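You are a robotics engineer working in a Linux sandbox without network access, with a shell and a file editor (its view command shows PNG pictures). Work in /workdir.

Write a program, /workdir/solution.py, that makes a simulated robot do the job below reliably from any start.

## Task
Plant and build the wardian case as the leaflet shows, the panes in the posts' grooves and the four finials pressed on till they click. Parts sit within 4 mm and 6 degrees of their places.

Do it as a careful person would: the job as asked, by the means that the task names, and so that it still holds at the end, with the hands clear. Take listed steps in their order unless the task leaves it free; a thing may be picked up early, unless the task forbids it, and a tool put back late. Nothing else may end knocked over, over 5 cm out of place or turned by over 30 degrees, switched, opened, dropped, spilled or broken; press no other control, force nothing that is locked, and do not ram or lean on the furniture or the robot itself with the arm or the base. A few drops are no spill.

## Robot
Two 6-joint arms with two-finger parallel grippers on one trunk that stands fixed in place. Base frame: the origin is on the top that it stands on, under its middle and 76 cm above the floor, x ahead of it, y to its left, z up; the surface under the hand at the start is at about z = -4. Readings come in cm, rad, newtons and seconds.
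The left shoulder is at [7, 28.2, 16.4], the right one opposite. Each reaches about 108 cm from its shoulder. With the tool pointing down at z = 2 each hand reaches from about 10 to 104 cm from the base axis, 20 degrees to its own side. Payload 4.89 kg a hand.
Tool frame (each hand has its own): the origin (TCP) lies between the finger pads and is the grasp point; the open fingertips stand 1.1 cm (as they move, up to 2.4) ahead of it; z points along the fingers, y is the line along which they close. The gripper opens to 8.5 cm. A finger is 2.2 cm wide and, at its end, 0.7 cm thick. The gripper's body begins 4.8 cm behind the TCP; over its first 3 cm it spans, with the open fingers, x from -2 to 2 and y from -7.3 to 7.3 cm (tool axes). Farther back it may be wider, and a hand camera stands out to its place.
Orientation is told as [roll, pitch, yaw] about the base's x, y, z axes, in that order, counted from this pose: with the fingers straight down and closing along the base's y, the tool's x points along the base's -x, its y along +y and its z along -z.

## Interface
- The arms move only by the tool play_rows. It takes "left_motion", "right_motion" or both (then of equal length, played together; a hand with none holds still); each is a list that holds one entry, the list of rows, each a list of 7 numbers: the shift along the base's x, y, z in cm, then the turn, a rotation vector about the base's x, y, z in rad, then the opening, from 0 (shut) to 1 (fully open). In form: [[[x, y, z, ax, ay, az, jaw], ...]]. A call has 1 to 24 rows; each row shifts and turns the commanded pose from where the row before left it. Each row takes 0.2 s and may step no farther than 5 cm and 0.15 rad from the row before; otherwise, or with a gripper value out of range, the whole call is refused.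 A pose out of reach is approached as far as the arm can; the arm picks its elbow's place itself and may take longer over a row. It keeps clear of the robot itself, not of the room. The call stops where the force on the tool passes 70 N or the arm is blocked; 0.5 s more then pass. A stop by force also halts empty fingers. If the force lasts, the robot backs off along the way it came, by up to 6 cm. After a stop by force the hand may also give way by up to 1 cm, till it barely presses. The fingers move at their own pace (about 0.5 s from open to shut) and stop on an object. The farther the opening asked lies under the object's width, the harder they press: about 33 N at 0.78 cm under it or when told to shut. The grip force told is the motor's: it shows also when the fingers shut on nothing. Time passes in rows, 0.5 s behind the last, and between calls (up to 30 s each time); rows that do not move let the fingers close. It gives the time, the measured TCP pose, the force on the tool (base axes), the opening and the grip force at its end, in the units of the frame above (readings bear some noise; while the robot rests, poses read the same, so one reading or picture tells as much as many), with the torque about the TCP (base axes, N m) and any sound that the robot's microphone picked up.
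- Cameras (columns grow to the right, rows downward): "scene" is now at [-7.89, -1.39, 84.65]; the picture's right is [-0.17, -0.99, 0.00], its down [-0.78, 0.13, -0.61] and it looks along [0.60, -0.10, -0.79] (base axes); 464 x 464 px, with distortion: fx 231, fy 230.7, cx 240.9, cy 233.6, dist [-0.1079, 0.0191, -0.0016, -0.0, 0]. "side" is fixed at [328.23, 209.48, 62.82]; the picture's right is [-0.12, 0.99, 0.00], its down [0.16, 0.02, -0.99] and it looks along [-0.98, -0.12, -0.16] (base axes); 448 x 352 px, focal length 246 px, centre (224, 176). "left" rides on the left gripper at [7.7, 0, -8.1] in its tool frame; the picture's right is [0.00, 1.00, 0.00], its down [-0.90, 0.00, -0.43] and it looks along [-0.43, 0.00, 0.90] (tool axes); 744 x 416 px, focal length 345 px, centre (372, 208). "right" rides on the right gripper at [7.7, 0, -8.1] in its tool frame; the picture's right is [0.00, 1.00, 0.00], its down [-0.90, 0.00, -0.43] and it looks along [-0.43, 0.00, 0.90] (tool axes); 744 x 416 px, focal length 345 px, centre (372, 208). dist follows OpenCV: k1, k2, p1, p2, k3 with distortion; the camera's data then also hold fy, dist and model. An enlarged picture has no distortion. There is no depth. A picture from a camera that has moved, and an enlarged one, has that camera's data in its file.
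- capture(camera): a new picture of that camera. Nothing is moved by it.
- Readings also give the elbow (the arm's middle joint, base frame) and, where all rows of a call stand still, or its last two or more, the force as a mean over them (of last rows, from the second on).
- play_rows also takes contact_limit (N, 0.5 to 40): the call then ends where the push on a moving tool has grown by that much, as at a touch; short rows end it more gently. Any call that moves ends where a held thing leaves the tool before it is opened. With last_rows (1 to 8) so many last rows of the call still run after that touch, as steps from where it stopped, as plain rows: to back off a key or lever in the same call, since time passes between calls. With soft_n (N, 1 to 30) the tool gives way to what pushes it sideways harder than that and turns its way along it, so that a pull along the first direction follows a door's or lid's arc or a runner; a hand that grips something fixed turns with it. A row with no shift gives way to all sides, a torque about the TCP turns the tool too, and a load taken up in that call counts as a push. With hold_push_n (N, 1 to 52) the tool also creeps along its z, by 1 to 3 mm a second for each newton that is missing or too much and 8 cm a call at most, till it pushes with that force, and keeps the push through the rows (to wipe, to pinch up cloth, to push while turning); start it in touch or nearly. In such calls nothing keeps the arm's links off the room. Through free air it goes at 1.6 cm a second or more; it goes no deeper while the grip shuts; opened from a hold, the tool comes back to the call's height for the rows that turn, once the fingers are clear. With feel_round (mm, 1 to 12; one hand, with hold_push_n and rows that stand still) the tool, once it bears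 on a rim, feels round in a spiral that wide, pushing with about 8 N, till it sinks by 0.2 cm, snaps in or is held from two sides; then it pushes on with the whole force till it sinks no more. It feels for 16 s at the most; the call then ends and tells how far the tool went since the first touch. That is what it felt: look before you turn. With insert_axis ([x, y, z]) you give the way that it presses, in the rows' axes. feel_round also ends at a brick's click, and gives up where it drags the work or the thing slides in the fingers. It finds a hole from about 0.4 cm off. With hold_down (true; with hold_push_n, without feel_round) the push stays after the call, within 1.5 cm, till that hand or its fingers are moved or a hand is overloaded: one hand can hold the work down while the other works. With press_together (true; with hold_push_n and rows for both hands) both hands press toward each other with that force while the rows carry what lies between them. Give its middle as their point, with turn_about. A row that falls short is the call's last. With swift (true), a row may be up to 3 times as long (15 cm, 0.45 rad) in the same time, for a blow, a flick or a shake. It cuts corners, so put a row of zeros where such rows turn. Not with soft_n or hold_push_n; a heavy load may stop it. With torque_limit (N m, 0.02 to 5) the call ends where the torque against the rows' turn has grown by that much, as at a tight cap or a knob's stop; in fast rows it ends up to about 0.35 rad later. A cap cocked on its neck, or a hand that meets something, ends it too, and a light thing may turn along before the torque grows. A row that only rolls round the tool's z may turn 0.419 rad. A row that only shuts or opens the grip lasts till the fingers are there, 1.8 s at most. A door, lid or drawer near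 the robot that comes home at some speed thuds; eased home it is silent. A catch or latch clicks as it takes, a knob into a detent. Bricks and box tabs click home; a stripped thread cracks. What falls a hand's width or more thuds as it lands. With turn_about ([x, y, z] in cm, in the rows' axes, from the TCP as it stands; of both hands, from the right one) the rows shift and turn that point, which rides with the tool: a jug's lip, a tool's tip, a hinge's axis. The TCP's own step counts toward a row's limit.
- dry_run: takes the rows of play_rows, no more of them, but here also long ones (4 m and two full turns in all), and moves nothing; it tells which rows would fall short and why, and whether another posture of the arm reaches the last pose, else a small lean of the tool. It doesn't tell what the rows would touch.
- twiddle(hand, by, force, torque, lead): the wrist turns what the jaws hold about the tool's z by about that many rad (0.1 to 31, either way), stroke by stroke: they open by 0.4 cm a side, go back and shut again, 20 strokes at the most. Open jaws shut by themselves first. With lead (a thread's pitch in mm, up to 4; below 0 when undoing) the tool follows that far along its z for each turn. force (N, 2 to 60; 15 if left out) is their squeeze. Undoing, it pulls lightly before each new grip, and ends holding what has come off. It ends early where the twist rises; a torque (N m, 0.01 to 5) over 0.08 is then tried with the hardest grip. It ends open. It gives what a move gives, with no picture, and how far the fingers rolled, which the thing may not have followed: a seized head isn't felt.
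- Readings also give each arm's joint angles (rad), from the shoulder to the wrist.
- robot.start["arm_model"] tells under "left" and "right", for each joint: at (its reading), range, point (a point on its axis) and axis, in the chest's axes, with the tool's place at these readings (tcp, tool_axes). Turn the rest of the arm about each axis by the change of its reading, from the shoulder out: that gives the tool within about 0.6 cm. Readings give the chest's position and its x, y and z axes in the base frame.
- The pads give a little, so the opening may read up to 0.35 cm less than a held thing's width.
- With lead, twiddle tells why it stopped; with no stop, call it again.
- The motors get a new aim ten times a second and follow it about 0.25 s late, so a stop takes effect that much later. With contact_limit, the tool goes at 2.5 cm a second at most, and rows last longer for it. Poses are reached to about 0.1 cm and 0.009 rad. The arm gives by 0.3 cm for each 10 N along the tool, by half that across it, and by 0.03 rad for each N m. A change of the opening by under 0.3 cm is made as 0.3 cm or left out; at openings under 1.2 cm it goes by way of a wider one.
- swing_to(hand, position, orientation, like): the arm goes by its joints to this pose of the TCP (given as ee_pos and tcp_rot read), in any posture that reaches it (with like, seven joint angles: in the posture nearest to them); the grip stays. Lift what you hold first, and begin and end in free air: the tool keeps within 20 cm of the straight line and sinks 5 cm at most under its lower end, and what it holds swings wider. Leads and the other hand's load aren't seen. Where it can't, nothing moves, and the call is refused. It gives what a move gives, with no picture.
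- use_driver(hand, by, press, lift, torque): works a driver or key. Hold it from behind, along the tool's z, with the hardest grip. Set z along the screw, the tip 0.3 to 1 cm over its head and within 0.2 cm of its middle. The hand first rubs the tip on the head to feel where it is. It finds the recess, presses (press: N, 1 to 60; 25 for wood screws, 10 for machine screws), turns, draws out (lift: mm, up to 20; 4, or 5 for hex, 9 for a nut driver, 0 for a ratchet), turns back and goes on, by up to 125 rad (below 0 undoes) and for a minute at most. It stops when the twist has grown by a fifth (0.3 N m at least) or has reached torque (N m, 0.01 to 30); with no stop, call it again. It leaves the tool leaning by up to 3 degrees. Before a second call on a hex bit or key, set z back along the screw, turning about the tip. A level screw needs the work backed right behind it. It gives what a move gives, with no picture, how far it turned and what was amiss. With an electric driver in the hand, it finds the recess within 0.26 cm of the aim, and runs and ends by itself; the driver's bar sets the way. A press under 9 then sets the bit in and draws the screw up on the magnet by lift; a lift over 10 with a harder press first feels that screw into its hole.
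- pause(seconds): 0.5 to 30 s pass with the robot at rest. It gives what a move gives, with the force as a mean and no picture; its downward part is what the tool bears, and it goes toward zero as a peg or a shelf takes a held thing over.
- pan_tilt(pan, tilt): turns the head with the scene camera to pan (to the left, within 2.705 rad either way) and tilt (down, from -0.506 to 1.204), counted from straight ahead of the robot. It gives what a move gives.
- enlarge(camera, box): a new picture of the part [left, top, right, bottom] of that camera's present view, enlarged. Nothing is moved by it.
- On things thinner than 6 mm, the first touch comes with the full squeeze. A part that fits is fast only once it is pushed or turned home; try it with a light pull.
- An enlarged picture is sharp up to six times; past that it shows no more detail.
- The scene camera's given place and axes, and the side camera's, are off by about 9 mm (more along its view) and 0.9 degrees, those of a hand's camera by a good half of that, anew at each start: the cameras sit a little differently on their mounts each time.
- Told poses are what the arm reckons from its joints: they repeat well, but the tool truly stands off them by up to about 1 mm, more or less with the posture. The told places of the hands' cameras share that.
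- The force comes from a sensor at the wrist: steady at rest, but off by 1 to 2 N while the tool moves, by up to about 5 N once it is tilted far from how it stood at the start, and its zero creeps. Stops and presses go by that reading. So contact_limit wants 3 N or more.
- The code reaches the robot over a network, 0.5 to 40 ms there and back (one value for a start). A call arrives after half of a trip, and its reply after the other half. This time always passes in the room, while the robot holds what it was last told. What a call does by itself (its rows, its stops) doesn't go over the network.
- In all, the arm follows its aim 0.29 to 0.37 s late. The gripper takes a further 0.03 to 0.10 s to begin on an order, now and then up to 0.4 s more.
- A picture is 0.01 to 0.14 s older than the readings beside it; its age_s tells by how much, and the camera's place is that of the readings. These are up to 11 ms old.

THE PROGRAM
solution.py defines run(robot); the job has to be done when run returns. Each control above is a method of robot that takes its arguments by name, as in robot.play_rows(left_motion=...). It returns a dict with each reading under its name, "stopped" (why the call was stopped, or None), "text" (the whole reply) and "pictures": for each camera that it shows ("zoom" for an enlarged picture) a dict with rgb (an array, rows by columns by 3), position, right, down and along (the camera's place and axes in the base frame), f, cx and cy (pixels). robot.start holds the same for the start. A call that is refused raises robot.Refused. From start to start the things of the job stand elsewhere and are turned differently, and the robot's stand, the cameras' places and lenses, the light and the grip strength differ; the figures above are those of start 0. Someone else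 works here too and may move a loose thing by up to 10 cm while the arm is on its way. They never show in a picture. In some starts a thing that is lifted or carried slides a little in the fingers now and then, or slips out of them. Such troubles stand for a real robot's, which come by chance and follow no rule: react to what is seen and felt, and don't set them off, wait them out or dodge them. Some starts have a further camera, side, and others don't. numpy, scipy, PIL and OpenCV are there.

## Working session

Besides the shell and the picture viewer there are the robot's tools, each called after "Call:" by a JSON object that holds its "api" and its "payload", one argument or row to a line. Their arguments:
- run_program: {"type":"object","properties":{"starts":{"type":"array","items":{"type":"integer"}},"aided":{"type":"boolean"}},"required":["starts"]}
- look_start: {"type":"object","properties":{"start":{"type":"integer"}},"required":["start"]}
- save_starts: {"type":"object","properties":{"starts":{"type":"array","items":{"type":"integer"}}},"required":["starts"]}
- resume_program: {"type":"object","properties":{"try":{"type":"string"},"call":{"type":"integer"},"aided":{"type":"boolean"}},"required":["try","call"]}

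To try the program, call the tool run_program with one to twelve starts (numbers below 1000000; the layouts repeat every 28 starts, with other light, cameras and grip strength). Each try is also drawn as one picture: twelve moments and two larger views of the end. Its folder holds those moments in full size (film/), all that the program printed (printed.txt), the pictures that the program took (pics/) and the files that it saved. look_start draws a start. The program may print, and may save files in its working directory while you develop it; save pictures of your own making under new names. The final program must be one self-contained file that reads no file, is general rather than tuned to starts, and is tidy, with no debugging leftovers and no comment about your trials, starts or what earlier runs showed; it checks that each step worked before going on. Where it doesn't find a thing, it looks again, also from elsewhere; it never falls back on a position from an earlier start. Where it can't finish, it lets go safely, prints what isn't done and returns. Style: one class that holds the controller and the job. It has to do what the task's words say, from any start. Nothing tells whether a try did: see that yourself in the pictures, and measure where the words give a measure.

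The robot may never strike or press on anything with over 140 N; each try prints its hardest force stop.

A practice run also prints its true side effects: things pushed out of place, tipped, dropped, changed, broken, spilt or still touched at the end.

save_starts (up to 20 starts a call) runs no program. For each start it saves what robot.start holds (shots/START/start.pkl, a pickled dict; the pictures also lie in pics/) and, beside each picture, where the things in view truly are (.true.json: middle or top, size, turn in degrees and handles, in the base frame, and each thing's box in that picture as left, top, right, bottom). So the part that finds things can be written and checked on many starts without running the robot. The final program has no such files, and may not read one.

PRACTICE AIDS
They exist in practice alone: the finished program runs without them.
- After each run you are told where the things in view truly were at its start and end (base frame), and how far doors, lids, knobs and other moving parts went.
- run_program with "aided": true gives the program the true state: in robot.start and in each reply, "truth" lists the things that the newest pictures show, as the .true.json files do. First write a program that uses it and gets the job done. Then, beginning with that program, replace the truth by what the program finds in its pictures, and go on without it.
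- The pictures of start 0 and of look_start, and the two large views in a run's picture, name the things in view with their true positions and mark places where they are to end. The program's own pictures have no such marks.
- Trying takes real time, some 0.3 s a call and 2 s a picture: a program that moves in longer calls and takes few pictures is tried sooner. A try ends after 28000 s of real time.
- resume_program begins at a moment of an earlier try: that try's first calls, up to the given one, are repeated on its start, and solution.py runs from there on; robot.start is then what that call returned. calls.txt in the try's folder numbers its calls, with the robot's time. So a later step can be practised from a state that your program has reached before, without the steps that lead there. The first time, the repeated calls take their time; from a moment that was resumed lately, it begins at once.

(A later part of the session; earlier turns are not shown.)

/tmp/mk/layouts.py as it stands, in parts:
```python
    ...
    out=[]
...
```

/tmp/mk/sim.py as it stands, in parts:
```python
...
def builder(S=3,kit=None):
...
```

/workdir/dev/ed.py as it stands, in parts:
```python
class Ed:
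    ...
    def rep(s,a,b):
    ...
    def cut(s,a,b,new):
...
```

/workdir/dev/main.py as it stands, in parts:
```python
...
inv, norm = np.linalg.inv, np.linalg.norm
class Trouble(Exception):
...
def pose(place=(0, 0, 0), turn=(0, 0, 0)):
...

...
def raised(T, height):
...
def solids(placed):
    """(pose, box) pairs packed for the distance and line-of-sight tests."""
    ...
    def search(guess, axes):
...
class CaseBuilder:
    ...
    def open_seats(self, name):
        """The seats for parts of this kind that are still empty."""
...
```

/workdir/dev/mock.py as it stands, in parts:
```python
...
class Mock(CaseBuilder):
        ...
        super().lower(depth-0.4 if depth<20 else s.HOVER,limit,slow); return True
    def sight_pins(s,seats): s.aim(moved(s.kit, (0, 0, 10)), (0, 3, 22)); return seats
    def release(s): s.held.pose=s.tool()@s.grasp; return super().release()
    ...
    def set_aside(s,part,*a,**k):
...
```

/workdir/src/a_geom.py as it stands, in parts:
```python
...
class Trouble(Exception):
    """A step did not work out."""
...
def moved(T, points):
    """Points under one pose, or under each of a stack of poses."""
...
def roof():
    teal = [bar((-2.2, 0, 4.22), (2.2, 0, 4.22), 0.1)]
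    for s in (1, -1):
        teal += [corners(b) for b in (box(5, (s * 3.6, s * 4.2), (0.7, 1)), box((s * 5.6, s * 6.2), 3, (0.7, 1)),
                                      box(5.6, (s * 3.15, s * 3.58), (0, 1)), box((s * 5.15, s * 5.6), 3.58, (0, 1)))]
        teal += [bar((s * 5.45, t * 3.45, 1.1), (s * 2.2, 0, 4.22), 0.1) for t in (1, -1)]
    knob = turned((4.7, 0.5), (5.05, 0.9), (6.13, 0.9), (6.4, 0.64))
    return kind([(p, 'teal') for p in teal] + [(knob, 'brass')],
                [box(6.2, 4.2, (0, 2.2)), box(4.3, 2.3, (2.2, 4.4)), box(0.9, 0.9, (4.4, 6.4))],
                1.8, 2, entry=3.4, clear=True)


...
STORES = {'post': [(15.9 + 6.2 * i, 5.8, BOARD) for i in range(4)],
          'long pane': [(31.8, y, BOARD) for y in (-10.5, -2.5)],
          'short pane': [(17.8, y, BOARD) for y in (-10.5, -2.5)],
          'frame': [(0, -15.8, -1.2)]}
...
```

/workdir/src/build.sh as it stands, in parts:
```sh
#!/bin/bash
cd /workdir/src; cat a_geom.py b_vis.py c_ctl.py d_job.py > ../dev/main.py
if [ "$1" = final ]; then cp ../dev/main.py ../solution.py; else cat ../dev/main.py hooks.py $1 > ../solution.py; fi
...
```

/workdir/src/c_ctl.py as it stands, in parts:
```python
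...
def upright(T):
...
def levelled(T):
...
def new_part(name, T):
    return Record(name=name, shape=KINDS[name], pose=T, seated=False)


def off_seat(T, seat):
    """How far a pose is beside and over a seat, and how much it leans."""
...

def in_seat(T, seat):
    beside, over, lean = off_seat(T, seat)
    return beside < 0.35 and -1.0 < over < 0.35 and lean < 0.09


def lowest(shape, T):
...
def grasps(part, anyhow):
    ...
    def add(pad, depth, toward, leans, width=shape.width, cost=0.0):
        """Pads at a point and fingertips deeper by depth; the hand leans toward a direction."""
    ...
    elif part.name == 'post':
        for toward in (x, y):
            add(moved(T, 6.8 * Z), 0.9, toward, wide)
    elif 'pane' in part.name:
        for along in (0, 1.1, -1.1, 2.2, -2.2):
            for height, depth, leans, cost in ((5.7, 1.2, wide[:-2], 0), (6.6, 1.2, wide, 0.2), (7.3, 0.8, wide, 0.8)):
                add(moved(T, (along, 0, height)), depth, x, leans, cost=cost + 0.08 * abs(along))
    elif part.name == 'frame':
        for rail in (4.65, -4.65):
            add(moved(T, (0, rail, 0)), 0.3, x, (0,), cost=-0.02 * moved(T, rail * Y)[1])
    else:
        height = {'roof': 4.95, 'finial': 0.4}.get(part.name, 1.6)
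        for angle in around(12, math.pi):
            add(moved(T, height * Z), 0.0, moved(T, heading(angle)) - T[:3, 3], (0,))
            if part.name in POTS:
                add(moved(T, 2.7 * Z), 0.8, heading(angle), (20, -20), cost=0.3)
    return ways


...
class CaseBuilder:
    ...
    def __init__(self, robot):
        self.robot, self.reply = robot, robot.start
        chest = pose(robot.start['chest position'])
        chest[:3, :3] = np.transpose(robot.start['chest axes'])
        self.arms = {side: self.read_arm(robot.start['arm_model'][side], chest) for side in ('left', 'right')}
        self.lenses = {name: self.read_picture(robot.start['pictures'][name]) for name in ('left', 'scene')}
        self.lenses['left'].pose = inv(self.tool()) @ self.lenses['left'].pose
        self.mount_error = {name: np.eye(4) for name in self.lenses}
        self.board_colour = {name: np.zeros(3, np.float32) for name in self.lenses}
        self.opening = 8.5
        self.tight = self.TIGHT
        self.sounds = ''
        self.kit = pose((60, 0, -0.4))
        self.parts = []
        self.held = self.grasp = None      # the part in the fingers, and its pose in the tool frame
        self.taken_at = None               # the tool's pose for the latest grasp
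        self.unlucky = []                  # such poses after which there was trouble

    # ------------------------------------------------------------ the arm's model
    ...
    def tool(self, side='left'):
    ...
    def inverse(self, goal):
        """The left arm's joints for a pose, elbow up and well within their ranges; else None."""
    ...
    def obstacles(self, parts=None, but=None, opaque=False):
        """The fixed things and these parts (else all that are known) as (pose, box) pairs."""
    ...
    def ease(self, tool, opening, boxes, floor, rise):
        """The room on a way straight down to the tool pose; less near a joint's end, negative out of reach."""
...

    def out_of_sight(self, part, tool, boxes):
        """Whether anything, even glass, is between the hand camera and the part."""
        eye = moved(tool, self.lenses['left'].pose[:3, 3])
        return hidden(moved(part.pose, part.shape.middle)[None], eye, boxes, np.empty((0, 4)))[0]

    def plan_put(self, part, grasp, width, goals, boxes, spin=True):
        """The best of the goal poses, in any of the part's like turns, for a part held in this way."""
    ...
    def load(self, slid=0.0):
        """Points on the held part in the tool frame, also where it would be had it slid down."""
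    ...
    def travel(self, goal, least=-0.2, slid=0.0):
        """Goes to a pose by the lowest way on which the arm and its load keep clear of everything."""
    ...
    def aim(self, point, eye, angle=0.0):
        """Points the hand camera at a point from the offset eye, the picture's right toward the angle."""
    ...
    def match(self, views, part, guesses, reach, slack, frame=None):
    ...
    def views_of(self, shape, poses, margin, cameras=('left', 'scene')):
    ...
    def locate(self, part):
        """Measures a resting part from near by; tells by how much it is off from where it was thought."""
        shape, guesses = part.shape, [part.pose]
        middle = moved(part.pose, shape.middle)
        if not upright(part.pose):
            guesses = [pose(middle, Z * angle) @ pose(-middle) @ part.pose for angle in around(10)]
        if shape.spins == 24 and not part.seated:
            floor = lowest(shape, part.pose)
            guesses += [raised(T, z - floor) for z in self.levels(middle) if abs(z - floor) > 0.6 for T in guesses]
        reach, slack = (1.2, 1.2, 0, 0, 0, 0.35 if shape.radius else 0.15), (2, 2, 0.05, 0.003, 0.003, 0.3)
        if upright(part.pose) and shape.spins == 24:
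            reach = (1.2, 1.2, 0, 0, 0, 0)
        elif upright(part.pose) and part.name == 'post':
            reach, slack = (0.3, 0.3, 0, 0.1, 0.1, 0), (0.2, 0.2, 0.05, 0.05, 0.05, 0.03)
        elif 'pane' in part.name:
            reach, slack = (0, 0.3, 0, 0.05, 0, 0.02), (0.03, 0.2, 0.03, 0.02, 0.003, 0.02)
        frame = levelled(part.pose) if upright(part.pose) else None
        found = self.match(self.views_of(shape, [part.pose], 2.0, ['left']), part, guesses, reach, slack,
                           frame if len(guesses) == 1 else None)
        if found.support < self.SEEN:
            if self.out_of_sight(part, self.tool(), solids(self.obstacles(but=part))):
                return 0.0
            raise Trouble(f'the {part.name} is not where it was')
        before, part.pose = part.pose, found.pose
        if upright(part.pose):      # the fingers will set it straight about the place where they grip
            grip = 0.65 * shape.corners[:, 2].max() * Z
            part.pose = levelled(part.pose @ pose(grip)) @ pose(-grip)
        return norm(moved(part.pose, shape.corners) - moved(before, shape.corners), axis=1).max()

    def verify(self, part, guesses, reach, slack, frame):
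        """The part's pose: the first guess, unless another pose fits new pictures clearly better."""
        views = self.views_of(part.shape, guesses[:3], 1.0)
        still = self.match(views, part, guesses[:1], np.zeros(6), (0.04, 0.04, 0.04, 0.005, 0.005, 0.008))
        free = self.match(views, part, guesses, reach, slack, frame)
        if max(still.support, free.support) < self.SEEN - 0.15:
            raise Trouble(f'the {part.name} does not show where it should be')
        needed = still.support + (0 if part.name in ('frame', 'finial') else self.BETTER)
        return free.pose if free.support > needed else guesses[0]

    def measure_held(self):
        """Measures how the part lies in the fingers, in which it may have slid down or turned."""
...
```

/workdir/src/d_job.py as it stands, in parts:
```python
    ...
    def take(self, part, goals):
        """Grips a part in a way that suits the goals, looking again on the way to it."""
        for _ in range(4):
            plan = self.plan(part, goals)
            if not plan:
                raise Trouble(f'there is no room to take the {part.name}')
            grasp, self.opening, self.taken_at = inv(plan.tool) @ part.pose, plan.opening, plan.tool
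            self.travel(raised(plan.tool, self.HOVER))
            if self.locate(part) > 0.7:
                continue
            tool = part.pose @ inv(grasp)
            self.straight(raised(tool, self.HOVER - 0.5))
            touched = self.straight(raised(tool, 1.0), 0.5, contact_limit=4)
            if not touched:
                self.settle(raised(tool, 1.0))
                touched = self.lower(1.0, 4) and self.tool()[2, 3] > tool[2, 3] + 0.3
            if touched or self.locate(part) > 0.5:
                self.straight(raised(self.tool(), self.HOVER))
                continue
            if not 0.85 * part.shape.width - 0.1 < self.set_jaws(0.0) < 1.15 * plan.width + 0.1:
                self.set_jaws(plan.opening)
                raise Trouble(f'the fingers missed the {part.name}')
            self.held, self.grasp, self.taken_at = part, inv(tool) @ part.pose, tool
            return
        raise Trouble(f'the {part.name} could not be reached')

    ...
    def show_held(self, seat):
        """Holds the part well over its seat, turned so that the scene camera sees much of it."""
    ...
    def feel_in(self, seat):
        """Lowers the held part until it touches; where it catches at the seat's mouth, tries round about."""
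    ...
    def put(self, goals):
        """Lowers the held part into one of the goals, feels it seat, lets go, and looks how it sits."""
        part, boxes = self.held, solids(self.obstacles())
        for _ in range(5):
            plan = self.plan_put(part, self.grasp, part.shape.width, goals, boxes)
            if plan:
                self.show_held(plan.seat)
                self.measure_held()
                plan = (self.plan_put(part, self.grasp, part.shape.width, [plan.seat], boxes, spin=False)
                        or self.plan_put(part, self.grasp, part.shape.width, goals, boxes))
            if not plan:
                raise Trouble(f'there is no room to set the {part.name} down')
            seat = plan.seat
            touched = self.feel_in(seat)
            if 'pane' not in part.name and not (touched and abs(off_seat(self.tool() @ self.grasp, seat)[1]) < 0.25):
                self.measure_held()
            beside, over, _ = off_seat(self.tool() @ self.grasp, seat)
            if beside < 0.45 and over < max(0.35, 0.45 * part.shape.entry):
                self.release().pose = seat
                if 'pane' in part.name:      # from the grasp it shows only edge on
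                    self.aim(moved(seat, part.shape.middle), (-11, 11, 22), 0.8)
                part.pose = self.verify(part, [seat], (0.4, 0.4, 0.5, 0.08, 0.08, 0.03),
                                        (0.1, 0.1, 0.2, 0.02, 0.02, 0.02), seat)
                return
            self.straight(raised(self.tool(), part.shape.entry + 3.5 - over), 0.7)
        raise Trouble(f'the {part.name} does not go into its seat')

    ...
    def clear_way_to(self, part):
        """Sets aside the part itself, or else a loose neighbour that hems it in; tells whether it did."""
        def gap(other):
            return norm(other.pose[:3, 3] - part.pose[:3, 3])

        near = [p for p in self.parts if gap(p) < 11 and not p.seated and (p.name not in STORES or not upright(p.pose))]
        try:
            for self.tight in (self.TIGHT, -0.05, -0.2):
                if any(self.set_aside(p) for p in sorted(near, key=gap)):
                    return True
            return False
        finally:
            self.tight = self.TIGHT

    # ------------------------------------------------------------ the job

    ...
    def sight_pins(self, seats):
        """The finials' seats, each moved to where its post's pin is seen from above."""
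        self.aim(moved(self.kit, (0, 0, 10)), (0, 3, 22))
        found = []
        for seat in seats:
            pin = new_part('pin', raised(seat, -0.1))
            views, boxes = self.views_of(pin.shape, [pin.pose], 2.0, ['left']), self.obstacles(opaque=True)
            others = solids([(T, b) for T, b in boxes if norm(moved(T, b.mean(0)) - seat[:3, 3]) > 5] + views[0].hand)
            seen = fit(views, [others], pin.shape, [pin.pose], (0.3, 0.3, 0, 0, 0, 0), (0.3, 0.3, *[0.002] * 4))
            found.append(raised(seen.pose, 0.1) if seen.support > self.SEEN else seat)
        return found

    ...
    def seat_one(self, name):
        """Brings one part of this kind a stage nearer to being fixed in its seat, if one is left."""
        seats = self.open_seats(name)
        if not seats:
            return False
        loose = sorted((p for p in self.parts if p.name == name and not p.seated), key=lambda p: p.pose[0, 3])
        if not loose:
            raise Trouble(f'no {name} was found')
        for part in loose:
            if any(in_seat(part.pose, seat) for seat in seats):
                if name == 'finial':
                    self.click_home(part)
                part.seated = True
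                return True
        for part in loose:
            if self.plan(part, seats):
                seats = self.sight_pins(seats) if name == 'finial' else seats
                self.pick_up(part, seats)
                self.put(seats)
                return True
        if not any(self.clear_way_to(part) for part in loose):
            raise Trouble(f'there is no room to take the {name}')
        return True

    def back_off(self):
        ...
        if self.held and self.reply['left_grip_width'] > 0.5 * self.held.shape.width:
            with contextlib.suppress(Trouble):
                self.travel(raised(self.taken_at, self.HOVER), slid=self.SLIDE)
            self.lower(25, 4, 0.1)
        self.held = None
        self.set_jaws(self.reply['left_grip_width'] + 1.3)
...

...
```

```bash
cd /workdir; python3 dev/lg.py 024_start24 q | grep -v "feel_in call\|sight_pins call" | cut -c1-200 | head -70
```

```text
114 #63 held red pot 0.65/0.73 [177, 118] [66.22 3.47 8.45] yaw -40.7 tilt 0.4 err [-0.09 -0.02 0.08] 125.0 1
125.6 EV 57 row 7 touch w {} [66.3, 3.28, 2.63] F [-0.9, -0.5, 1.2] w 3.04
161.6 EV 82 row 7 touch w {} [62.64, 3.25, 2.62] F [0.5, -0.7, 1.0] w 3.04
199.3 EV 106 row 8 touch w {} [59.02, 3.29, 2.47] F [-0.1, -0.4, 1.1] w 3.04
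234.5 EV 129 row 8 touch w {} [69.3, -1.35, 6.47] F [-0.5, -0.7, 1.0] w 1.88
269.4 EV 153 row 8 touch w {} [69.21, 7.94, 6.45] F [0.4, -0.8, 1.0] w 1.88
309.9 EV 180 row 8 touch w {} [55.78, -1.32, 6.47] F [0.6, -1.1, -0.3] w 1.88
352.3 EV 205 row 5 touch w {} [55.56, 7.9, 6.75] F [-0.2, -0.7, 0.0] w 1.88
433 #113 held long pane 0.42/0.77 [341, 530] [62.57 8.28 15.87] yaw -80.2 tilt 5.1 err [-0.14 -0.01 0.09] 100.0 5
432.9 TROUBLE put there is no room to set the long pane down
432.9 back_off call 250
474 #135 loca long pane 0.88 [178] [95.22 -7.15 1.41] yaw -0.0 tilt 7.0 err [1.01 0.05 -0.86] -180.0 9
482 #136 loca long pane 0.80 [352] [95.38 -7.13 1.4] yaw 0.1 tilt 0.7 err [1.16 0.08 -0.87] -180.0 9
490 #137 loca long pane 0.83 [289] [95.37 -7.12 1.4] yaw -0.1 tilt 0.9 err [1.16 0.09 -0.87] -180.0 9
503 #139 held long pane 0.43/0.56 [356, 494] [62.62 7.65 17.07] yaw 99.9 tilt 9.8 err [-0.3 0.86 -0.11] -80.0 9
502.7 TROUBLE put there is no room to set the long pane down
502.7 back_off call 283
710 #202 look short pane 0.85/0.92 [236, 296] [56.04 3.38 3.77] yaw -90.2 tilt 0.1 err [0.03 -0.01 -0.] 90.0 0
730 #206 held frame 0.56/0.86 [692, 770] [62.7 3.21 16.] yaw 80.0 tilt 0.4 err [-0.01 -0.08 0.03] -100.0 0
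750.7 set_aside call 407 finial
756 #209 loca finial 0.86 [65] [18.95 11.71 -3.27] yaw 82.3 tilt 90.0 err [-31.57 0.62 -1.15] 16.0 90
766 #210 loca finial 0.87 [67] [18.95 11.74 -3.27] yaw 82.2 tilt 90.0 err [-31.57 0.64 -1.14] 16.0 90
790 #213 sigh pin 0.00 [] [56.07 -1.19 8.87] yaw 0.0 tilt 0.0 err None None None
796 #215 loca finial 0.86 [64] [28.46 -12.76 -2.08] yaw 0.3 tilt 90.0 err [-22.15 2.24 0.05] 7.0 90
805 #216 loca finial 0.87 [68] [28.44 -12.76 -2.08] yaw 0.1 tilt 90.0 err [-22.17 2.25 0.05] 7.0 90
824.3 EV 449 row 7 touch w {} [67.56, 8.93, 10.88] F [0.3, -0.2, -2.5] w 1.48
844.0 set_aside call 458 finial
857 #222 loca finial 0.28 [49] [51.66 12.15 -2.01] yaw -147.3 tilt 90.1 err [5.85 4.36 0.11] 0.0 93
857.4 TROUBLE take the finial is not where it was
857.4 back_off call 466
879 #240 sigh pin 0.00 [] [69.27 -1.18 8.87] yaw 0.0 tilt 0.0 err None None None
879 #241 sigh pin 0.00 [] [56.07 -1.19 8.87] yaw 0.0 tilt 0.0 err None None None
914.1 EV 502 row 8 touch w {} [54.0, -1.13, 10.76] F [0.6, -0.6, -4.4] w 1.48
933.5 set_aside call 511 finial
1003.6 EV 546 row 8 touch w {} [54.07, 8.01, 10.93] F [0.8, -0.7, -2.9] w 1.48
1025.5 set_aside call 558 finial
1088 #265 held finial 0.64/0.75 [67, 28] [69.41 -1.13 19.11] yaw 133.8 tilt 0.9 err [-0. -0.02 0.03] 118.0 0
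1096.3 EV 592 row 9 touch w {} [67.54, -2.24, 11.83] F [1.6, -0.8, -3.7] w 1.48
1106.7 EV 600 row 9 touch w {} [67.62, -2.09, 11.84] F [0.3, -0.8, -3.8] w 1.48
1112.5 EV 605 row 9 touch w {} [67.54, -2.11, 11.81] F [1.5, -0.9, -3.9] w 1.48
1120.9 EV 611 row 8 touch w {} [67.35, -2.21, 10.98] F [0.3, -1.4, -4.4] w 1.48
1167 #271 held roof 0.41/0.73 [624, 793] [62.78 3.57 20.7] yaw -80.4 tilt 0.6 err [-0.03 -0.02 -0.08] 100.0 0
1192 #273 look roof 0.49/0.57 [867, 752] [62.82 3.32 11.38] yaw 0.1 tilt 0.3 err [0. 0.03 0.01] -180.0 0
1192.3 cpu 153.078011086
```

```bash
cd /workdir; python3 dev/lg.py 024_start24 400 590 | cut -c1-200; grep -h "sigh pin" runs/024_start*/log.txt | awk '{print $6}' | sort -n | uniq -c | awk '{printf "%s:%s ",$2,$1}'
```

```text
408 #109 look long pane 0.90/0.92 [322, 160]
408.2 take call 235 long pane
413 #110 loca long pane 0.89 [303] [94.4 -7.22 1.37] yaw -0.1 tilt 0.4 err [-0.01 -0.01 -0.] -180.0 0
422 #111 loca long pane 0.84 [223] [94.39 -7.2 1.37] yaw -0.0 tilt 0.3 err [-0.02 0.01 -0.] -180.0 0
423.7 tool [91.69 -7.23 4.74] z [0.47 -0. -0.88] x [-0.88 0. -0.47] w 0.28 27.5
433 #113 held long pane 0.42/0.77 [341, 530] [62.57 8.28 15.87] yaw -80.2 tilt 5.1 err [-0.14 -0.01 0.09] 100.0 5
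432.9 TROUBLE put there is no room to set the long pane down
432.9 back_off call 250
439.3 EV 252 row 19 touch {} [91.65, -7.22, 6.6] F [0.8, -1.3, -0.7] w 0.28
446.3 survey call 254
462.4 parts [('finial', [50.6, 10.8, -2.0]), ('finial', [50.7, -15.3, -2.1]), ('finial', [61.9, 13.0, -2.1]), ('roof', [35.4, -0.9, 0.8]), ('finial', [19.0, 12.1, -3.3])] lacking {}
462.4 take call 266 long pane
474 #135 loca long pane 0.88 [178] [95.22 -7.15 1.41] yaw -0.0 tilt 7.0 err [1.01 0.05 -0.86] -180.0 9
482 #136 loca long pane 0.80 [352] [95.38 -7.13 1.4] yaw 0.1 tilt 0.7 err [1.16 0.08 -0.87] -180.0 9
490 #137 loca long pane 0.83 [289] [95.37 -7.12 1.4] yaw -0.1 tilt 0.9 err [1.16 0.09 -0.87] -180.0 9
491.4 tool [94.65 -7.21 4.8] z [0.57 0. -0.82] x [0.82 -0. 0.57] w 0.28 28.0
503 #139 held long pane 0.43/0.56 [356, 494] [62.62 7.65 17.07] yaw 99.9 tilt 9.8 err [-0.3 0.86 -0.11] -80.0 9
502.7 TROUBLE put there is no room to set the long pane down
502.7 back_off call 283
511.0 EV 286 row 20 touch {} [94.72, -7.15, 6.56] F [-0.5, -1.2, -1.4] w 0.28
518.2 survey call 288
543.7 parts [('finial', [50.7, -15.3, -2.1]), ('finial', [50.6, 10.8, -2.0]), ('finial', [61.9, 13.1, -2.1]), ('roof', [35.4, -0.9, 0.7]), ('finial', [19.0, 12.1, -3.3])] lacking {}
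543.7 take call 302 long pane
558 #185 loca long pane 0.94 [303] [94.32 -7.19 1.39] yaw -0.4 tilt 0.4 err [0.01 0.01 0.02] 180.0 0
567 #186 loca long pane 0.90 [218] [94.31 -7.2 1.39] yaw -0.2 tilt 0.0 err [-0. 0.01 0.02] 180.0 0
568.8 tool [91.54 -7.17 4.84] z [0.47 -0.01 -0.88] x [-0.88 0.01 -0.47] w 0.28 28.2
578 #188 held long pane 0.87/0.74 [331, 536]
578.0 feel_in call 317
0.00:3 0.49:1 0.51:1 0.53:2 0.55:2 0.57:1 0.58:6 0.59:1 0.60:3 0.61:8 0.62:5 0.63:6 0.64:6 0.65:7 0.66:9 0.67:7 0.68:12 0.69:8 0.70:16 0.71:15 0.72:4 0.73:1 
```

```bash
cd /workdir/dev; cat sim.py | head -40; cat > t13.py <<'E'
from sim import *
import pickle
def state(rn,k):
    S=int(rn.split('start')[1]); b=builder(S); st=pickle.load(open('../runs/%s/log.pkl'%rn,'rb'))['states'][k]
    b.kit=st['kit']; b.reply=dict(b.reply,**st['reply']); b.grasp=st['grasp']; b.opening=st['opening']; b.parts=[]
    for n,T,s,h in st['parts']:
        p=new_part(n,T); p.seated=s; b.parts.append(p)
        if h: b.held=p
    return b
if __name__=='__main__':
  for k in (0,1):
    b=state('024_start24',k); part=b.held; boxes=solids(b.obstacles()); b.tight=-9
    for goal in b.open_seats(part.name):
        for a in (0,math.pi):
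            seat=goal@pose(turn=Z*a); tool=seat@inv(b.grasp)
            print(k,a,tool[:3,3],tool[:3,2],tool[:3,0],b.inverse(tool) is not None,b.inverse(raised(tool,13.5)) is not None,b.ease(tool,1.6,boxes,lowest(part.shape,seat),13.5))
E
python3 t13.py
```

```text
from off import *
class FakeRobot:
    class Refused(Exception): pass
    def __init__(s,S): s.start=pickle.load(open(f'/workdir/shots/{S}/start.pkl','rb'))
def builder(S=3,kit=None):
    b=CaseBuilder(FakeRobot(S)); b.reply=dict(b.reply)
    T=b.forward(np.array((-0.03,0.09,2.3,2.2,math.pi/2,-1.4)),'right')[0]
    b.reply['right_ee_pos']=T[:3,3]; b.reply['right_tcp_rot']=Rotation.from_matrix(T[:3,:3]*(-1,1,-1)).as_euler('xyz')
    b.kit=pose((62.5,3.2,-0.4)) if kit is None else kit
    b.parts=[new_part(n,b.kit@pose(p)) for n in STORES for p in STORES[n]]
    return b
def restore(run,k=0):
    R=Run(run); st=R.log['states'][k]; b=builder(int(run.split('start')[1])%28,st['kit']); b.parts=[]
    b.reply.update(st['reply']); b.grasp=st['grasp']; b.opening=st['opening']
    for n,T,s,h in st['parts']:
        p=new_part(n,T); p.seated=s; b.parts.append(p)
        if h: b.held=p
    return b
def why(b,part,boxes,n=99):
    """the room for each way, and which box limits it"""
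    floor=lowest(part.shape,part.pose)
    for w in grasps(part,True)[:n]:
        j=b.inverse(w.tool)
        if j is None: print('  cost %.2f'%w.cost,w.tool[:3,2],'unreachable'); continue
        balls=hand_shape(round(w.width+.5,1)).balls; B=np.vstack([np.c_[moved(w.tool,balls[:,:3]),balls[:,3]],b.arm_balls(w.tool,j)])
        g=gaps(B[:,:3],boxes)-B[:,3]; tops=boxes.middle[:,2]+(np.abs(boxes.axes[:,2])*boxes.half).sum(1); g[(tops<floor+.25)&(g.min(1)>-.05)]=9
        i,k=np.unravel_index(g.argmin(),g.shape)
        print('  cost %.2f w %.1f'%(w.cost,w.width),w.tool[:3,2],'room %.2f'%g.min(),'box',boxes.middle[i],boxes.half[i],'ball',balls[k] if k<len(balls) else 'arm')
0 0 [59.88  7.89  7.41] [ 0.54 -0.   -0.84] [-0.84 -0.   -0.54] True True 0.011692297935011808
0 3.141592653589793 [65.34  7.9   7.41] [-0.54  0.   -0.84] [ 0.84  0.   -0.54] False False -9.0
1 0 [61.75  7.88  6.33] [ 0.7   0.   -0.71] [0.71 0.   0.7 ] True True -0.860068928243885
1 3.141592653589793 [63.48  7.9   6.33] [-0.7  -0.   -0.71] [-0.71 -0.    0.7 ] True True -0.860068928243885
```

```bash
cd /workdir; python3 dev/lg.py 024_start15 820 960 | cut -c1-220; python3 - <<'E'
import re,glob
from collections import Counter
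for f in sorted(glob.glob('/workdir/runs/024_start*/log.txt')):
    name=None;out=[];n=None
    for l in open(f):
        m=re.search(r'take call \d+ (.*)',l)
        if m: name=m[1]
        if 'feel_in call' in l: out.append([name,0])
        elif ' EV ' in l and out and l.split('EV')[0].endswith('    '): out[-1][1]+=1
    print(f.split('/')[3],[(a,b) for a,b in out if b!=1], len(out))
E
```

```text
824 #150 loca finial 0.86 [64] [50.32 -13.24 -2.05] yaw -79.8 tilt 89.9 err [-0.06 -0.02 0.04] 10.0 90
825.9 tool [50.16 -12.83 -0.35] z [-0. -0. -1.] x [-0.19 0.98 -0.] w 1.47 22.8
838.6 EV 465 row 11 touch {} [47.61, -12.79, -0.34] F [0.1, 0.3, 1.9] w 1.47
845.1 sight_pins call 468
849 #151 sigh pin 0.58 [26] [68.91 -1.39 8.9] yaw -0.2 tilt 0.0 err None None None
849 #152 sigh pin 0.71 [25] [55.73 7.85 8.9] yaw -0.2 tilt 0.0 err None None None
849.4 take call 471 finial
854 #153 loca finial 0.86 [65] [47.97 -12.91 -2.05] yaw -0.2 tilt 90.0 err [-0.01 0.01 0.05] 90.0 90
861 #154 loca finial 0.86 [68] [47.96 -12.93 -2.05] yaw -0.3 tilt 90.0 err [-0.01 -0.01 0.04] 90.0 90
862.5 tool [48.38 -12.97 -0.05] z [-0.34 0. -0.94] x [-0.94 0. 0.34] w 1.53 22.8
864.0 EV 480 row 5 (left hand): the held thing left the tool; the commanded p {} [48.37, -13.02, 5.06] F [-0.7, 0.9, 0.1] w 0.0
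865.3 TROUBLE seat_one the finial slipped from the fingers
865.3 back_off call 480
868.0 survey call 482
882.1 parts [('finial', [51.5, 4.2, -2.0]), ('roof', [39.6, 3.8, 0.7]), ('finial', [48.3, -11.6, -2.1])] lacking {}
882.1 sight_pins call 494
886 #167 sigh pin 0.58 [26] [68.88 -1.34 8.9] yaw -0.2 tilt 0.0 err None None None
886 #168 sigh pin 0.71 [25] [55.72 7.88 8.9] yaw -0.2 tilt 0.0 err None None None
886.3 take call 497 finial
891 #169 loca finial 0.87 [65] [47.99 -11.63 -2.06] yaw 0.0 tilt 90.0 err [0.01 -0.01 0.03] 94.0 93
901 #170 loca finial 0.86 [68] [47.96 -11.64 -2.07] yaw -0.1 tilt 90.0 err [-0.02 -0.02 0.03] 94.0 93
902.5 tool [48.41 -11.6 0.02] z [-0.35 0. -0.94] x [-0.94 -0. 0.35] w 1.47 23.0
902.5 EV 508 row 4 (left hand): the held thing left the tool; the commanded p {} [48.34, -11.56, 2.01] F [-0.8, 0.4, 0.4] w 0.0
903.9 TROUBLE seat_one the finial slipped from the fingers
903.9 back_off call 508
906.5 survey call 510
920.2 parts [('finial', [51.5, 4.2, -2.0]), ('roof', [39.6, 3.8, 0.7]), ('finial', [48.2, -12.8, -2.1])] lacking {}
920.2 sight_pins call 522
924 #182 sigh pin 0.61 [26] [68.94 -1.38 8.9] yaw -0.2 tilt 0.0 err None None None
924 #183 sigh pin 0.71 [25] [55.78 7.87 8.9] yaw -0.2 tilt 0.0 err None None None
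923.8 take call 525 finial
929 #184 loca finial 0.87 [67] [47.88 -12.86 -2.05] yaw 7.0 tilt 90.0 err [0.01 -0.05 0.04] 93.0 93
937 #185 loca finial 0.87 [69] [47.87 -12.87 -2.05] yaw 7.2 tilt 90.0 err [-0.01 -0.05 0.05] 93.0 93
939.1 tool [48.42 -12.86 -0.04] z [-0.5 -0.05 -0.86] x [-0.86 -0.1 0.5] w 1.47 23.1
950 #187 held finial 0.67/0.69 [68, 27]
949.8 feel_in call 540
959.5 EV 545 row 10 touch {} [67.21, -2.4, 11.68] F [-1.4, 0.9, 4.0] w 1.47
024_start1 [('post', 3), ('finial', 2)] 17
024_start13 [('finial', 4)] 17
024_start14 [('finial', 2), ('finial', 2), ('finial', 2), ('finial', 2), ('roof', 0)] 17
024_start15 [('post', 0), ('finial', 7), ('finial', 2)] 17
024_start18 [('short pane', 0)] 17
024_start19 [] 17
024_start21 [('roof', 0)] 17
024_start22 [('post', 0)] 17
024_start23 [('post', 2), ('finial', 6), ('finial', 6), ('finial', 2)] 17
024_start24 [('finial', 5)] 17
024_start25 [('post', 2), ('post', 4), ('post', 2), ('finial', 3), ('finial', 3), ('finial', 4)] 17
024_start27 [('finial', 3)] 17
```

```bash
cd /workdir; ls shots | tr '\n' ' '; ls shots/5 shots/5/pics; head -c 700 shots/5/pics/*scene.true.json; echo; ls runs/024_start27 runs/024_start27/film; ls runs | wc -l; du -sh runs; df -h . | tail -1
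```

```text
0 1 10 11 12 13 14 15 16 17 18 19 2 20 21 22 23 24 25 26 27 28 29 3 30 31 4 5 56 57 6 7 8 9 shots/5:
pics
start.pkl

shots/5/pics:
000_left.json
000_left.png
000_left.true.json
000_right.json
000_right.png
000_right.true.json
000_scene.json
000_scene.png
000_scene.true.json
000_side.json
000_side.png
000_side.true.json
{"time_s": 0.0, "things": [{"name": "potted nerve plant", "centre": [23.3, 15.9, -1.0], "size": [3.2, 3.1, 6.0], "yaw": -41.0, "tilt": 0, "foot_top_z": [-4.0, 2.0], "box": [202, 284, 210, 294]}, {"name": "potted fern", "centre": [50.0, -14.2, 0.6], "size": [3.1, 3.1, 6.9], "yaw": -25.0, "tilt": 0, "foot_top_z": [-2.8, 4.1], "box": [282, 229, 289, 241]}, {"name": "potted peperomia", "centre": [41.4, 12.3, 0.3], "size": [3.1, 3.1, 6.1], "yaw": 62.0, "tilt": 0, "foot_top_z": [-2.8, 3.3], "box": [218, 241, 226, 252]}, {"name": "corner post", "centre": [97.0, 9.0, 3.1], "size": [1.9, 1.9, 11.7], "yaw": 180.0, "tilt": 0, "foot_top_z": [-2.8, 8.9], "box": [240, 147, 244, 163]}, {"name": "corner pos
runs/024_start27:
calls.txt
film
film.png
log.pkl
log.txt
pics
printed.txt
solution.py

runs/024_start27/film:
00_0s.png
01_28s.png
02_59s.png
03_133s.png
04_171s.png
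05_217s.png
06_274s.png
07_341s.png
08_431s.png
09_601s.png
10_744s.png
11_906s.png
74
3.4G	runs
/dev/vda        252G  4.9G   77G   6% /
```

View /workdir/runs/024_start27/film.png

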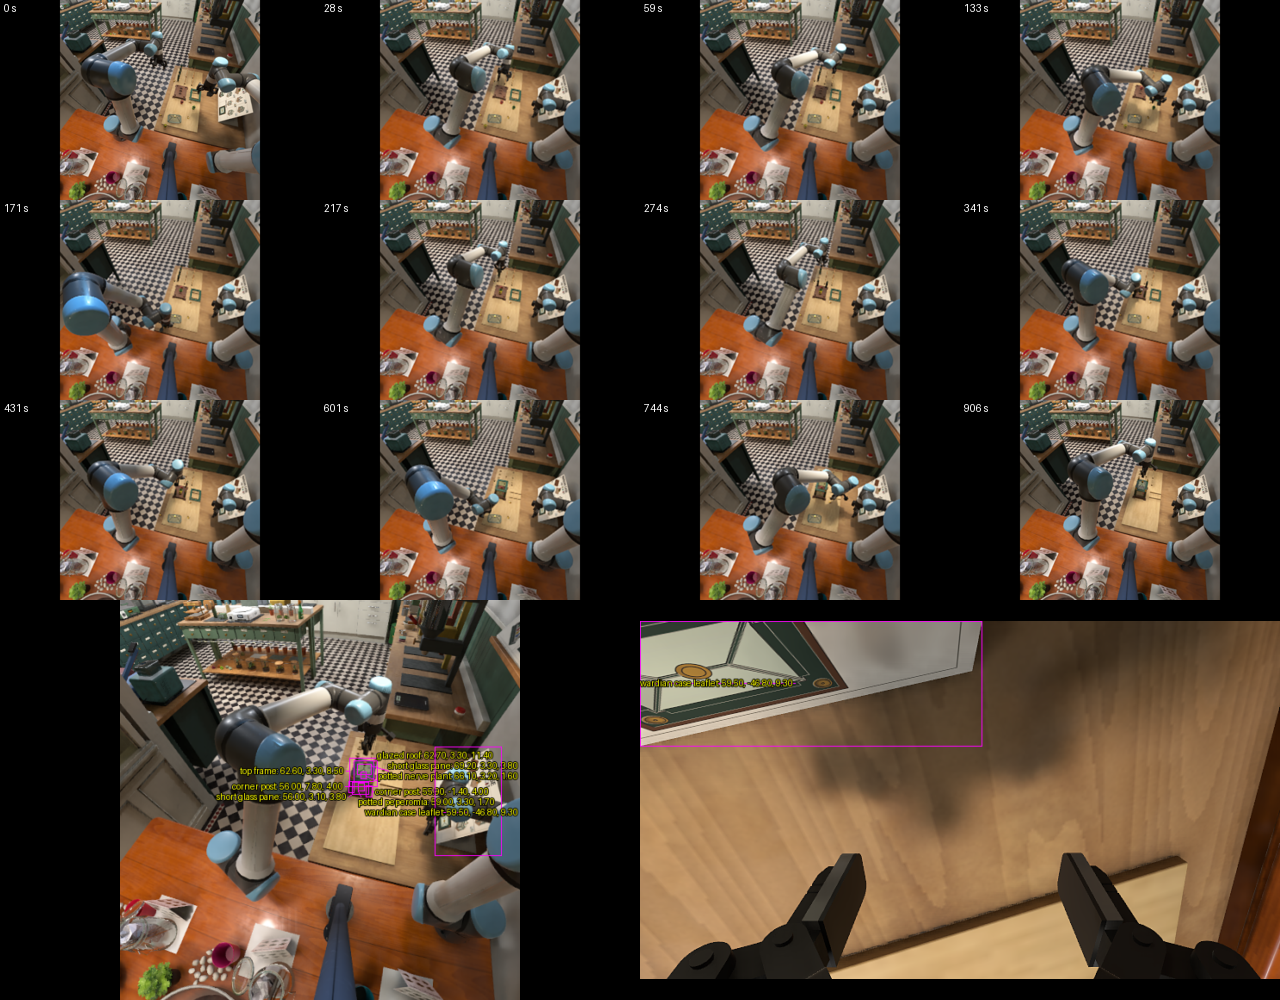

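```bash
cd /workdir/dev; cat > e11.py <<'E'
from ed import Ed
with Ed('a_geom.py') as e:
    e.rep("1.8, 2, entry=3.4, clear=True)","1.8, 2, entry=0.7, clear=True)")
with Ed('c_ctl.py') as e:
    e.rep('''def in_seat(T, seat):
    beside, over, lean = off_seat(T, seat)
    return beside < 0.35 and -1.0 < over < 0.35 and lean < 0.09
''','''def in_seat(part, seat):
    beside, over, lean = off_seat(part.pose, seat)
    highest = (moved(part.pose, part.shape.corners) - moved(seat, part.shape.corners))[:, 2].max()
    return beside < 0.35 and lean < 0.09 and over > -1.0 and highest < 0.35
''')
    e.rep("pose=T, seated=False)","pose=T, seated=False, moved_aside=False)")
    e.rep('''        for rail in (4.65, -4.65):
            add(moved(T, (0, rail, 0)), 0.3, x, (0,), cost=-0.02 * moved(T, rail * Y)[1])
''','''        for rail, (depth, cost) in itertools.product((4.65, -4.65), ((0.3, 0), (-0.1, 0.8))):
            add(moved(T, rail * Y), depth, x, (0,), cost=cost - 0.02 * moved(T, rail * Y)[1])
''')
    e.rep('''        self.taken_at = None               # the tool's pose for the latest grasp
        self.unlucky = []                  # such poses after which there was trouble
''','''        self.taken_at = self.home = None   # the tool's pose and the part's pose at the latest grasp
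        self.unlucky = []                  # the tool's poses at grasps after which there was trouble
''')
    e.rep('''    def out_of_sight(self''','''    @contextlib.contextmanager
    def allowing(self, tight):
        """Lets plans use up some of the hand's safety margin."""
        before, self.tight = self.tight, tight
        try:
            yield
        finally:
            self.tight = before

    def out_of_sight(self''')
    e.rep('''        frame = levelled(part.pose) if upright(part.pose) else None
        found = self.match(self.views_of(shape, [part.pose], 2.0, ['left']), part, guesses, reach, slack,
                           frame if len(guesses) == 1 else None)
        if found.support < self.SEEN:
            if self.out_of_sight(part, self.tool(), solids(self.obstacles(but=part))):
                return 0.0
            raise Trouble(f'the {part.name} is not where it was')
''','''        views = self.views_of(shape, [part.pose], 2.0, ['left'])
        found = self.match(views, part, guesses, reach, slack, levelled(part.pose) if len(guesses) == 1 else None)
        if found.support < self.SEEN:
            if self.out_of_sight(part, self.tool(), solids(self.obstacles(but=part))):
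                return 0.0
            found = self.match(views, part, [part.pose], (0.5, 0.5, 0.3, 0.2, 0.2, 0.1),      # it may lean
                               (0.5, 0.5, 0.3, 0.15, 0.15, 0.1))
            if found.support < self.SEEN + self.BETTER:
                raise Trouble(f'the {part.name} is not where it was')
''')
    e.rep("(0 if part.name in ('frame', 'finial') else self.BETTER)","(0 if part.name in ('frame', 'finial', 'roof') else self.BETTER)")
with Ed('d_job.py') as e:
    e.rep("self.held, self.grasp, self.taken_at = part, inv(tool) @ part.pose, tool","self.held, self.grasp, self.taken_at, self.home = part, inv(tool) @ part.pose, tool, part.pose")
    e.rep('''        part, boxes = self.held, solids(self.obstacles())
        for _ in range(5):
            plan = self.plan_put(part, self.grasp, part.shape.width, goals, boxes)
            if plan:
                self.show_held(plan.seat)
                self.measure_held()
                plan = (self.plan_put(part, self.grasp, part.shape.width, [plan.seat], boxes, spin=False)
                        or self.plan_put(part, self.grasp, part.shape.width, goals, boxes))
            if not plan:
                raise Trouble(f'there is no room to set the {part.name} down')
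            seat = plan.seat
            touched = self.feel_in(seat)
''','''        part, boxes = self.held, solids(self.obstacles())

        def choose_seat():
            with self.allowing(-0.3):
                plan = self.plan_put(part, self.grasp, part.shape.width, goals, boxes)
            if not plan:
                raise Trouble(f'there is no room to set the {part.name} down')
            return plan.seat

        for _ in range(5):
            seat = choose_seat()
            self.show_held(seat)
            self.measure_held()
            if not self.plan_put(part, self.grasp, part.shape.width, [seat], boxes, spin=False):
                seat = choose_seat()
            touched = self.feel_in(seat)
''')
    e.cut('''        near = [p for p in self.parts if gap(p) < 11''','''    # ------------------------------------------------------------ the job''','''        near = [p for p in self.parts if gap(p) < 11 and not p.seated and (p is part or not p.moved_aside)
                and (p.name not in STORES or not upright(p.pose))]
        for tight, other in itertools.product((self.TIGHT, -0.05, -0.2), sorted(near, key=gap)):
            with self.allowing(tight):
                if self.set_aside(other):
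                    other.moved_aside = True
                    return True
        return False

''')
    e.rep("self.aim(moved(self.kit, (0, 0, 10)), (0, 3, 22))","self.aim(self.kit[:3, 3] + (0, -3, 10), (0, 5, 22))")
    e.rep("if any(in_seat(part.pose, seat) for seat in seats):","if any(in_seat(part, seat) for seat in seats):")
    e.rep('''            with contextlib.suppress(Trouble):
                self.travel(raised(self.taken_at, self.HOVER), slid=self.SLIDE)
''','''            for tool in (self.home @ inv(self.grasp), self.taken_at):
                with contextlib.suppress(Trouble):
                    self.travel(raised(tool, self.HOVER), slid=self.SLIDE)
                    break
''')
E
cat ed.py; python3 e11.py; ../src/build.sh; sed -n '/def clear_way_to/,/def open_seats/p' ../src/d_job.py; sed -i 's/s.aim(moved(s.kit, (0, 0, 10)), (0, 3, 22))/s.aim(s.kit[:3, 3] + (0, -3, 10), (0, 5, 22))/' mock.py; export OMP_NUM_THREADS=1 OPENBLAS_NUM_THREADS=1; python3 mock.py "[12,17]" "[4]" check;  python3 mock.py "[8,20]" "[0]" check
```

```text
class Ed:
    def __init__(s,f): s.f='/workdir/src/'+f; s.s=open(s.f).read()
    def __enter__(s): return s
    def __exit__(s,t,*a):
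        if t is None: open(s.f,'w').write(s.s)
    def rep(s,a,b):
        assert s.s.count(a)==1,(s.s.count(a),a); s.s=s.s.replace(a,b)
    def cut(s,a,b,new):
        i=s.s.index(a); j=s.s.index(b,i) if b else len(s.s); s.s=s.s[:i]+new+s.s[j:]
    def clear_way_to(self, part):
        """Sets aside the part itself, or else a loose neighbour that hems it in; tells whether it did."""
        def gap(other):
            return norm(other.pose[:3, 3] - part.pose[:3, 3])

        near = [p for p in self.parts if gap(p) < 11 and not p.seated and (p is part or not p.moved_aside)
                and (p.name not in STORES or not upright(p.pose))]
        for tight, other in itertools.product((self.TIGHT, -0.05, -0.2), sorted(near, key=gap)):
            with self.allowing(tight):
                if self.set_aside(other):
                    other.moved_aside = True
                    return True
        return False

    # ------------------------------------------------------------ the job

    def open_seats(self, name):
12/4 ok t735 cpu26 NOaside finial(56,-6) aside green pot(50,1) w2.7 aside finial(56,-6) w2.0 aside finial(76,-2)
17/4 ok t824 cpu29 NOaside finial(43,13) aside yellow pot(47,16) aside finial(37,7) aside finial(43,13) NOaside finial(74,-2) w2.0 aside finial(74,-6) w2.8 aside finial(74,-2)
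0 of 2 failed
8/0 ok t685 cpu22 
20/0 ok t696 cpu22 aside finial(78,-7)
0 of 2 failed
```

```bash
cd /workdir/dev; cp ../solution.py sol025.py; export OMP_NUM_THREADS=1 OPENBLAS_NUM_THREADS=1; (python3 mock.py "range(28)" "[5,6,7]" q check > /tmp/mock25.txt 2>&1 &)
```

```text
(no output)
```

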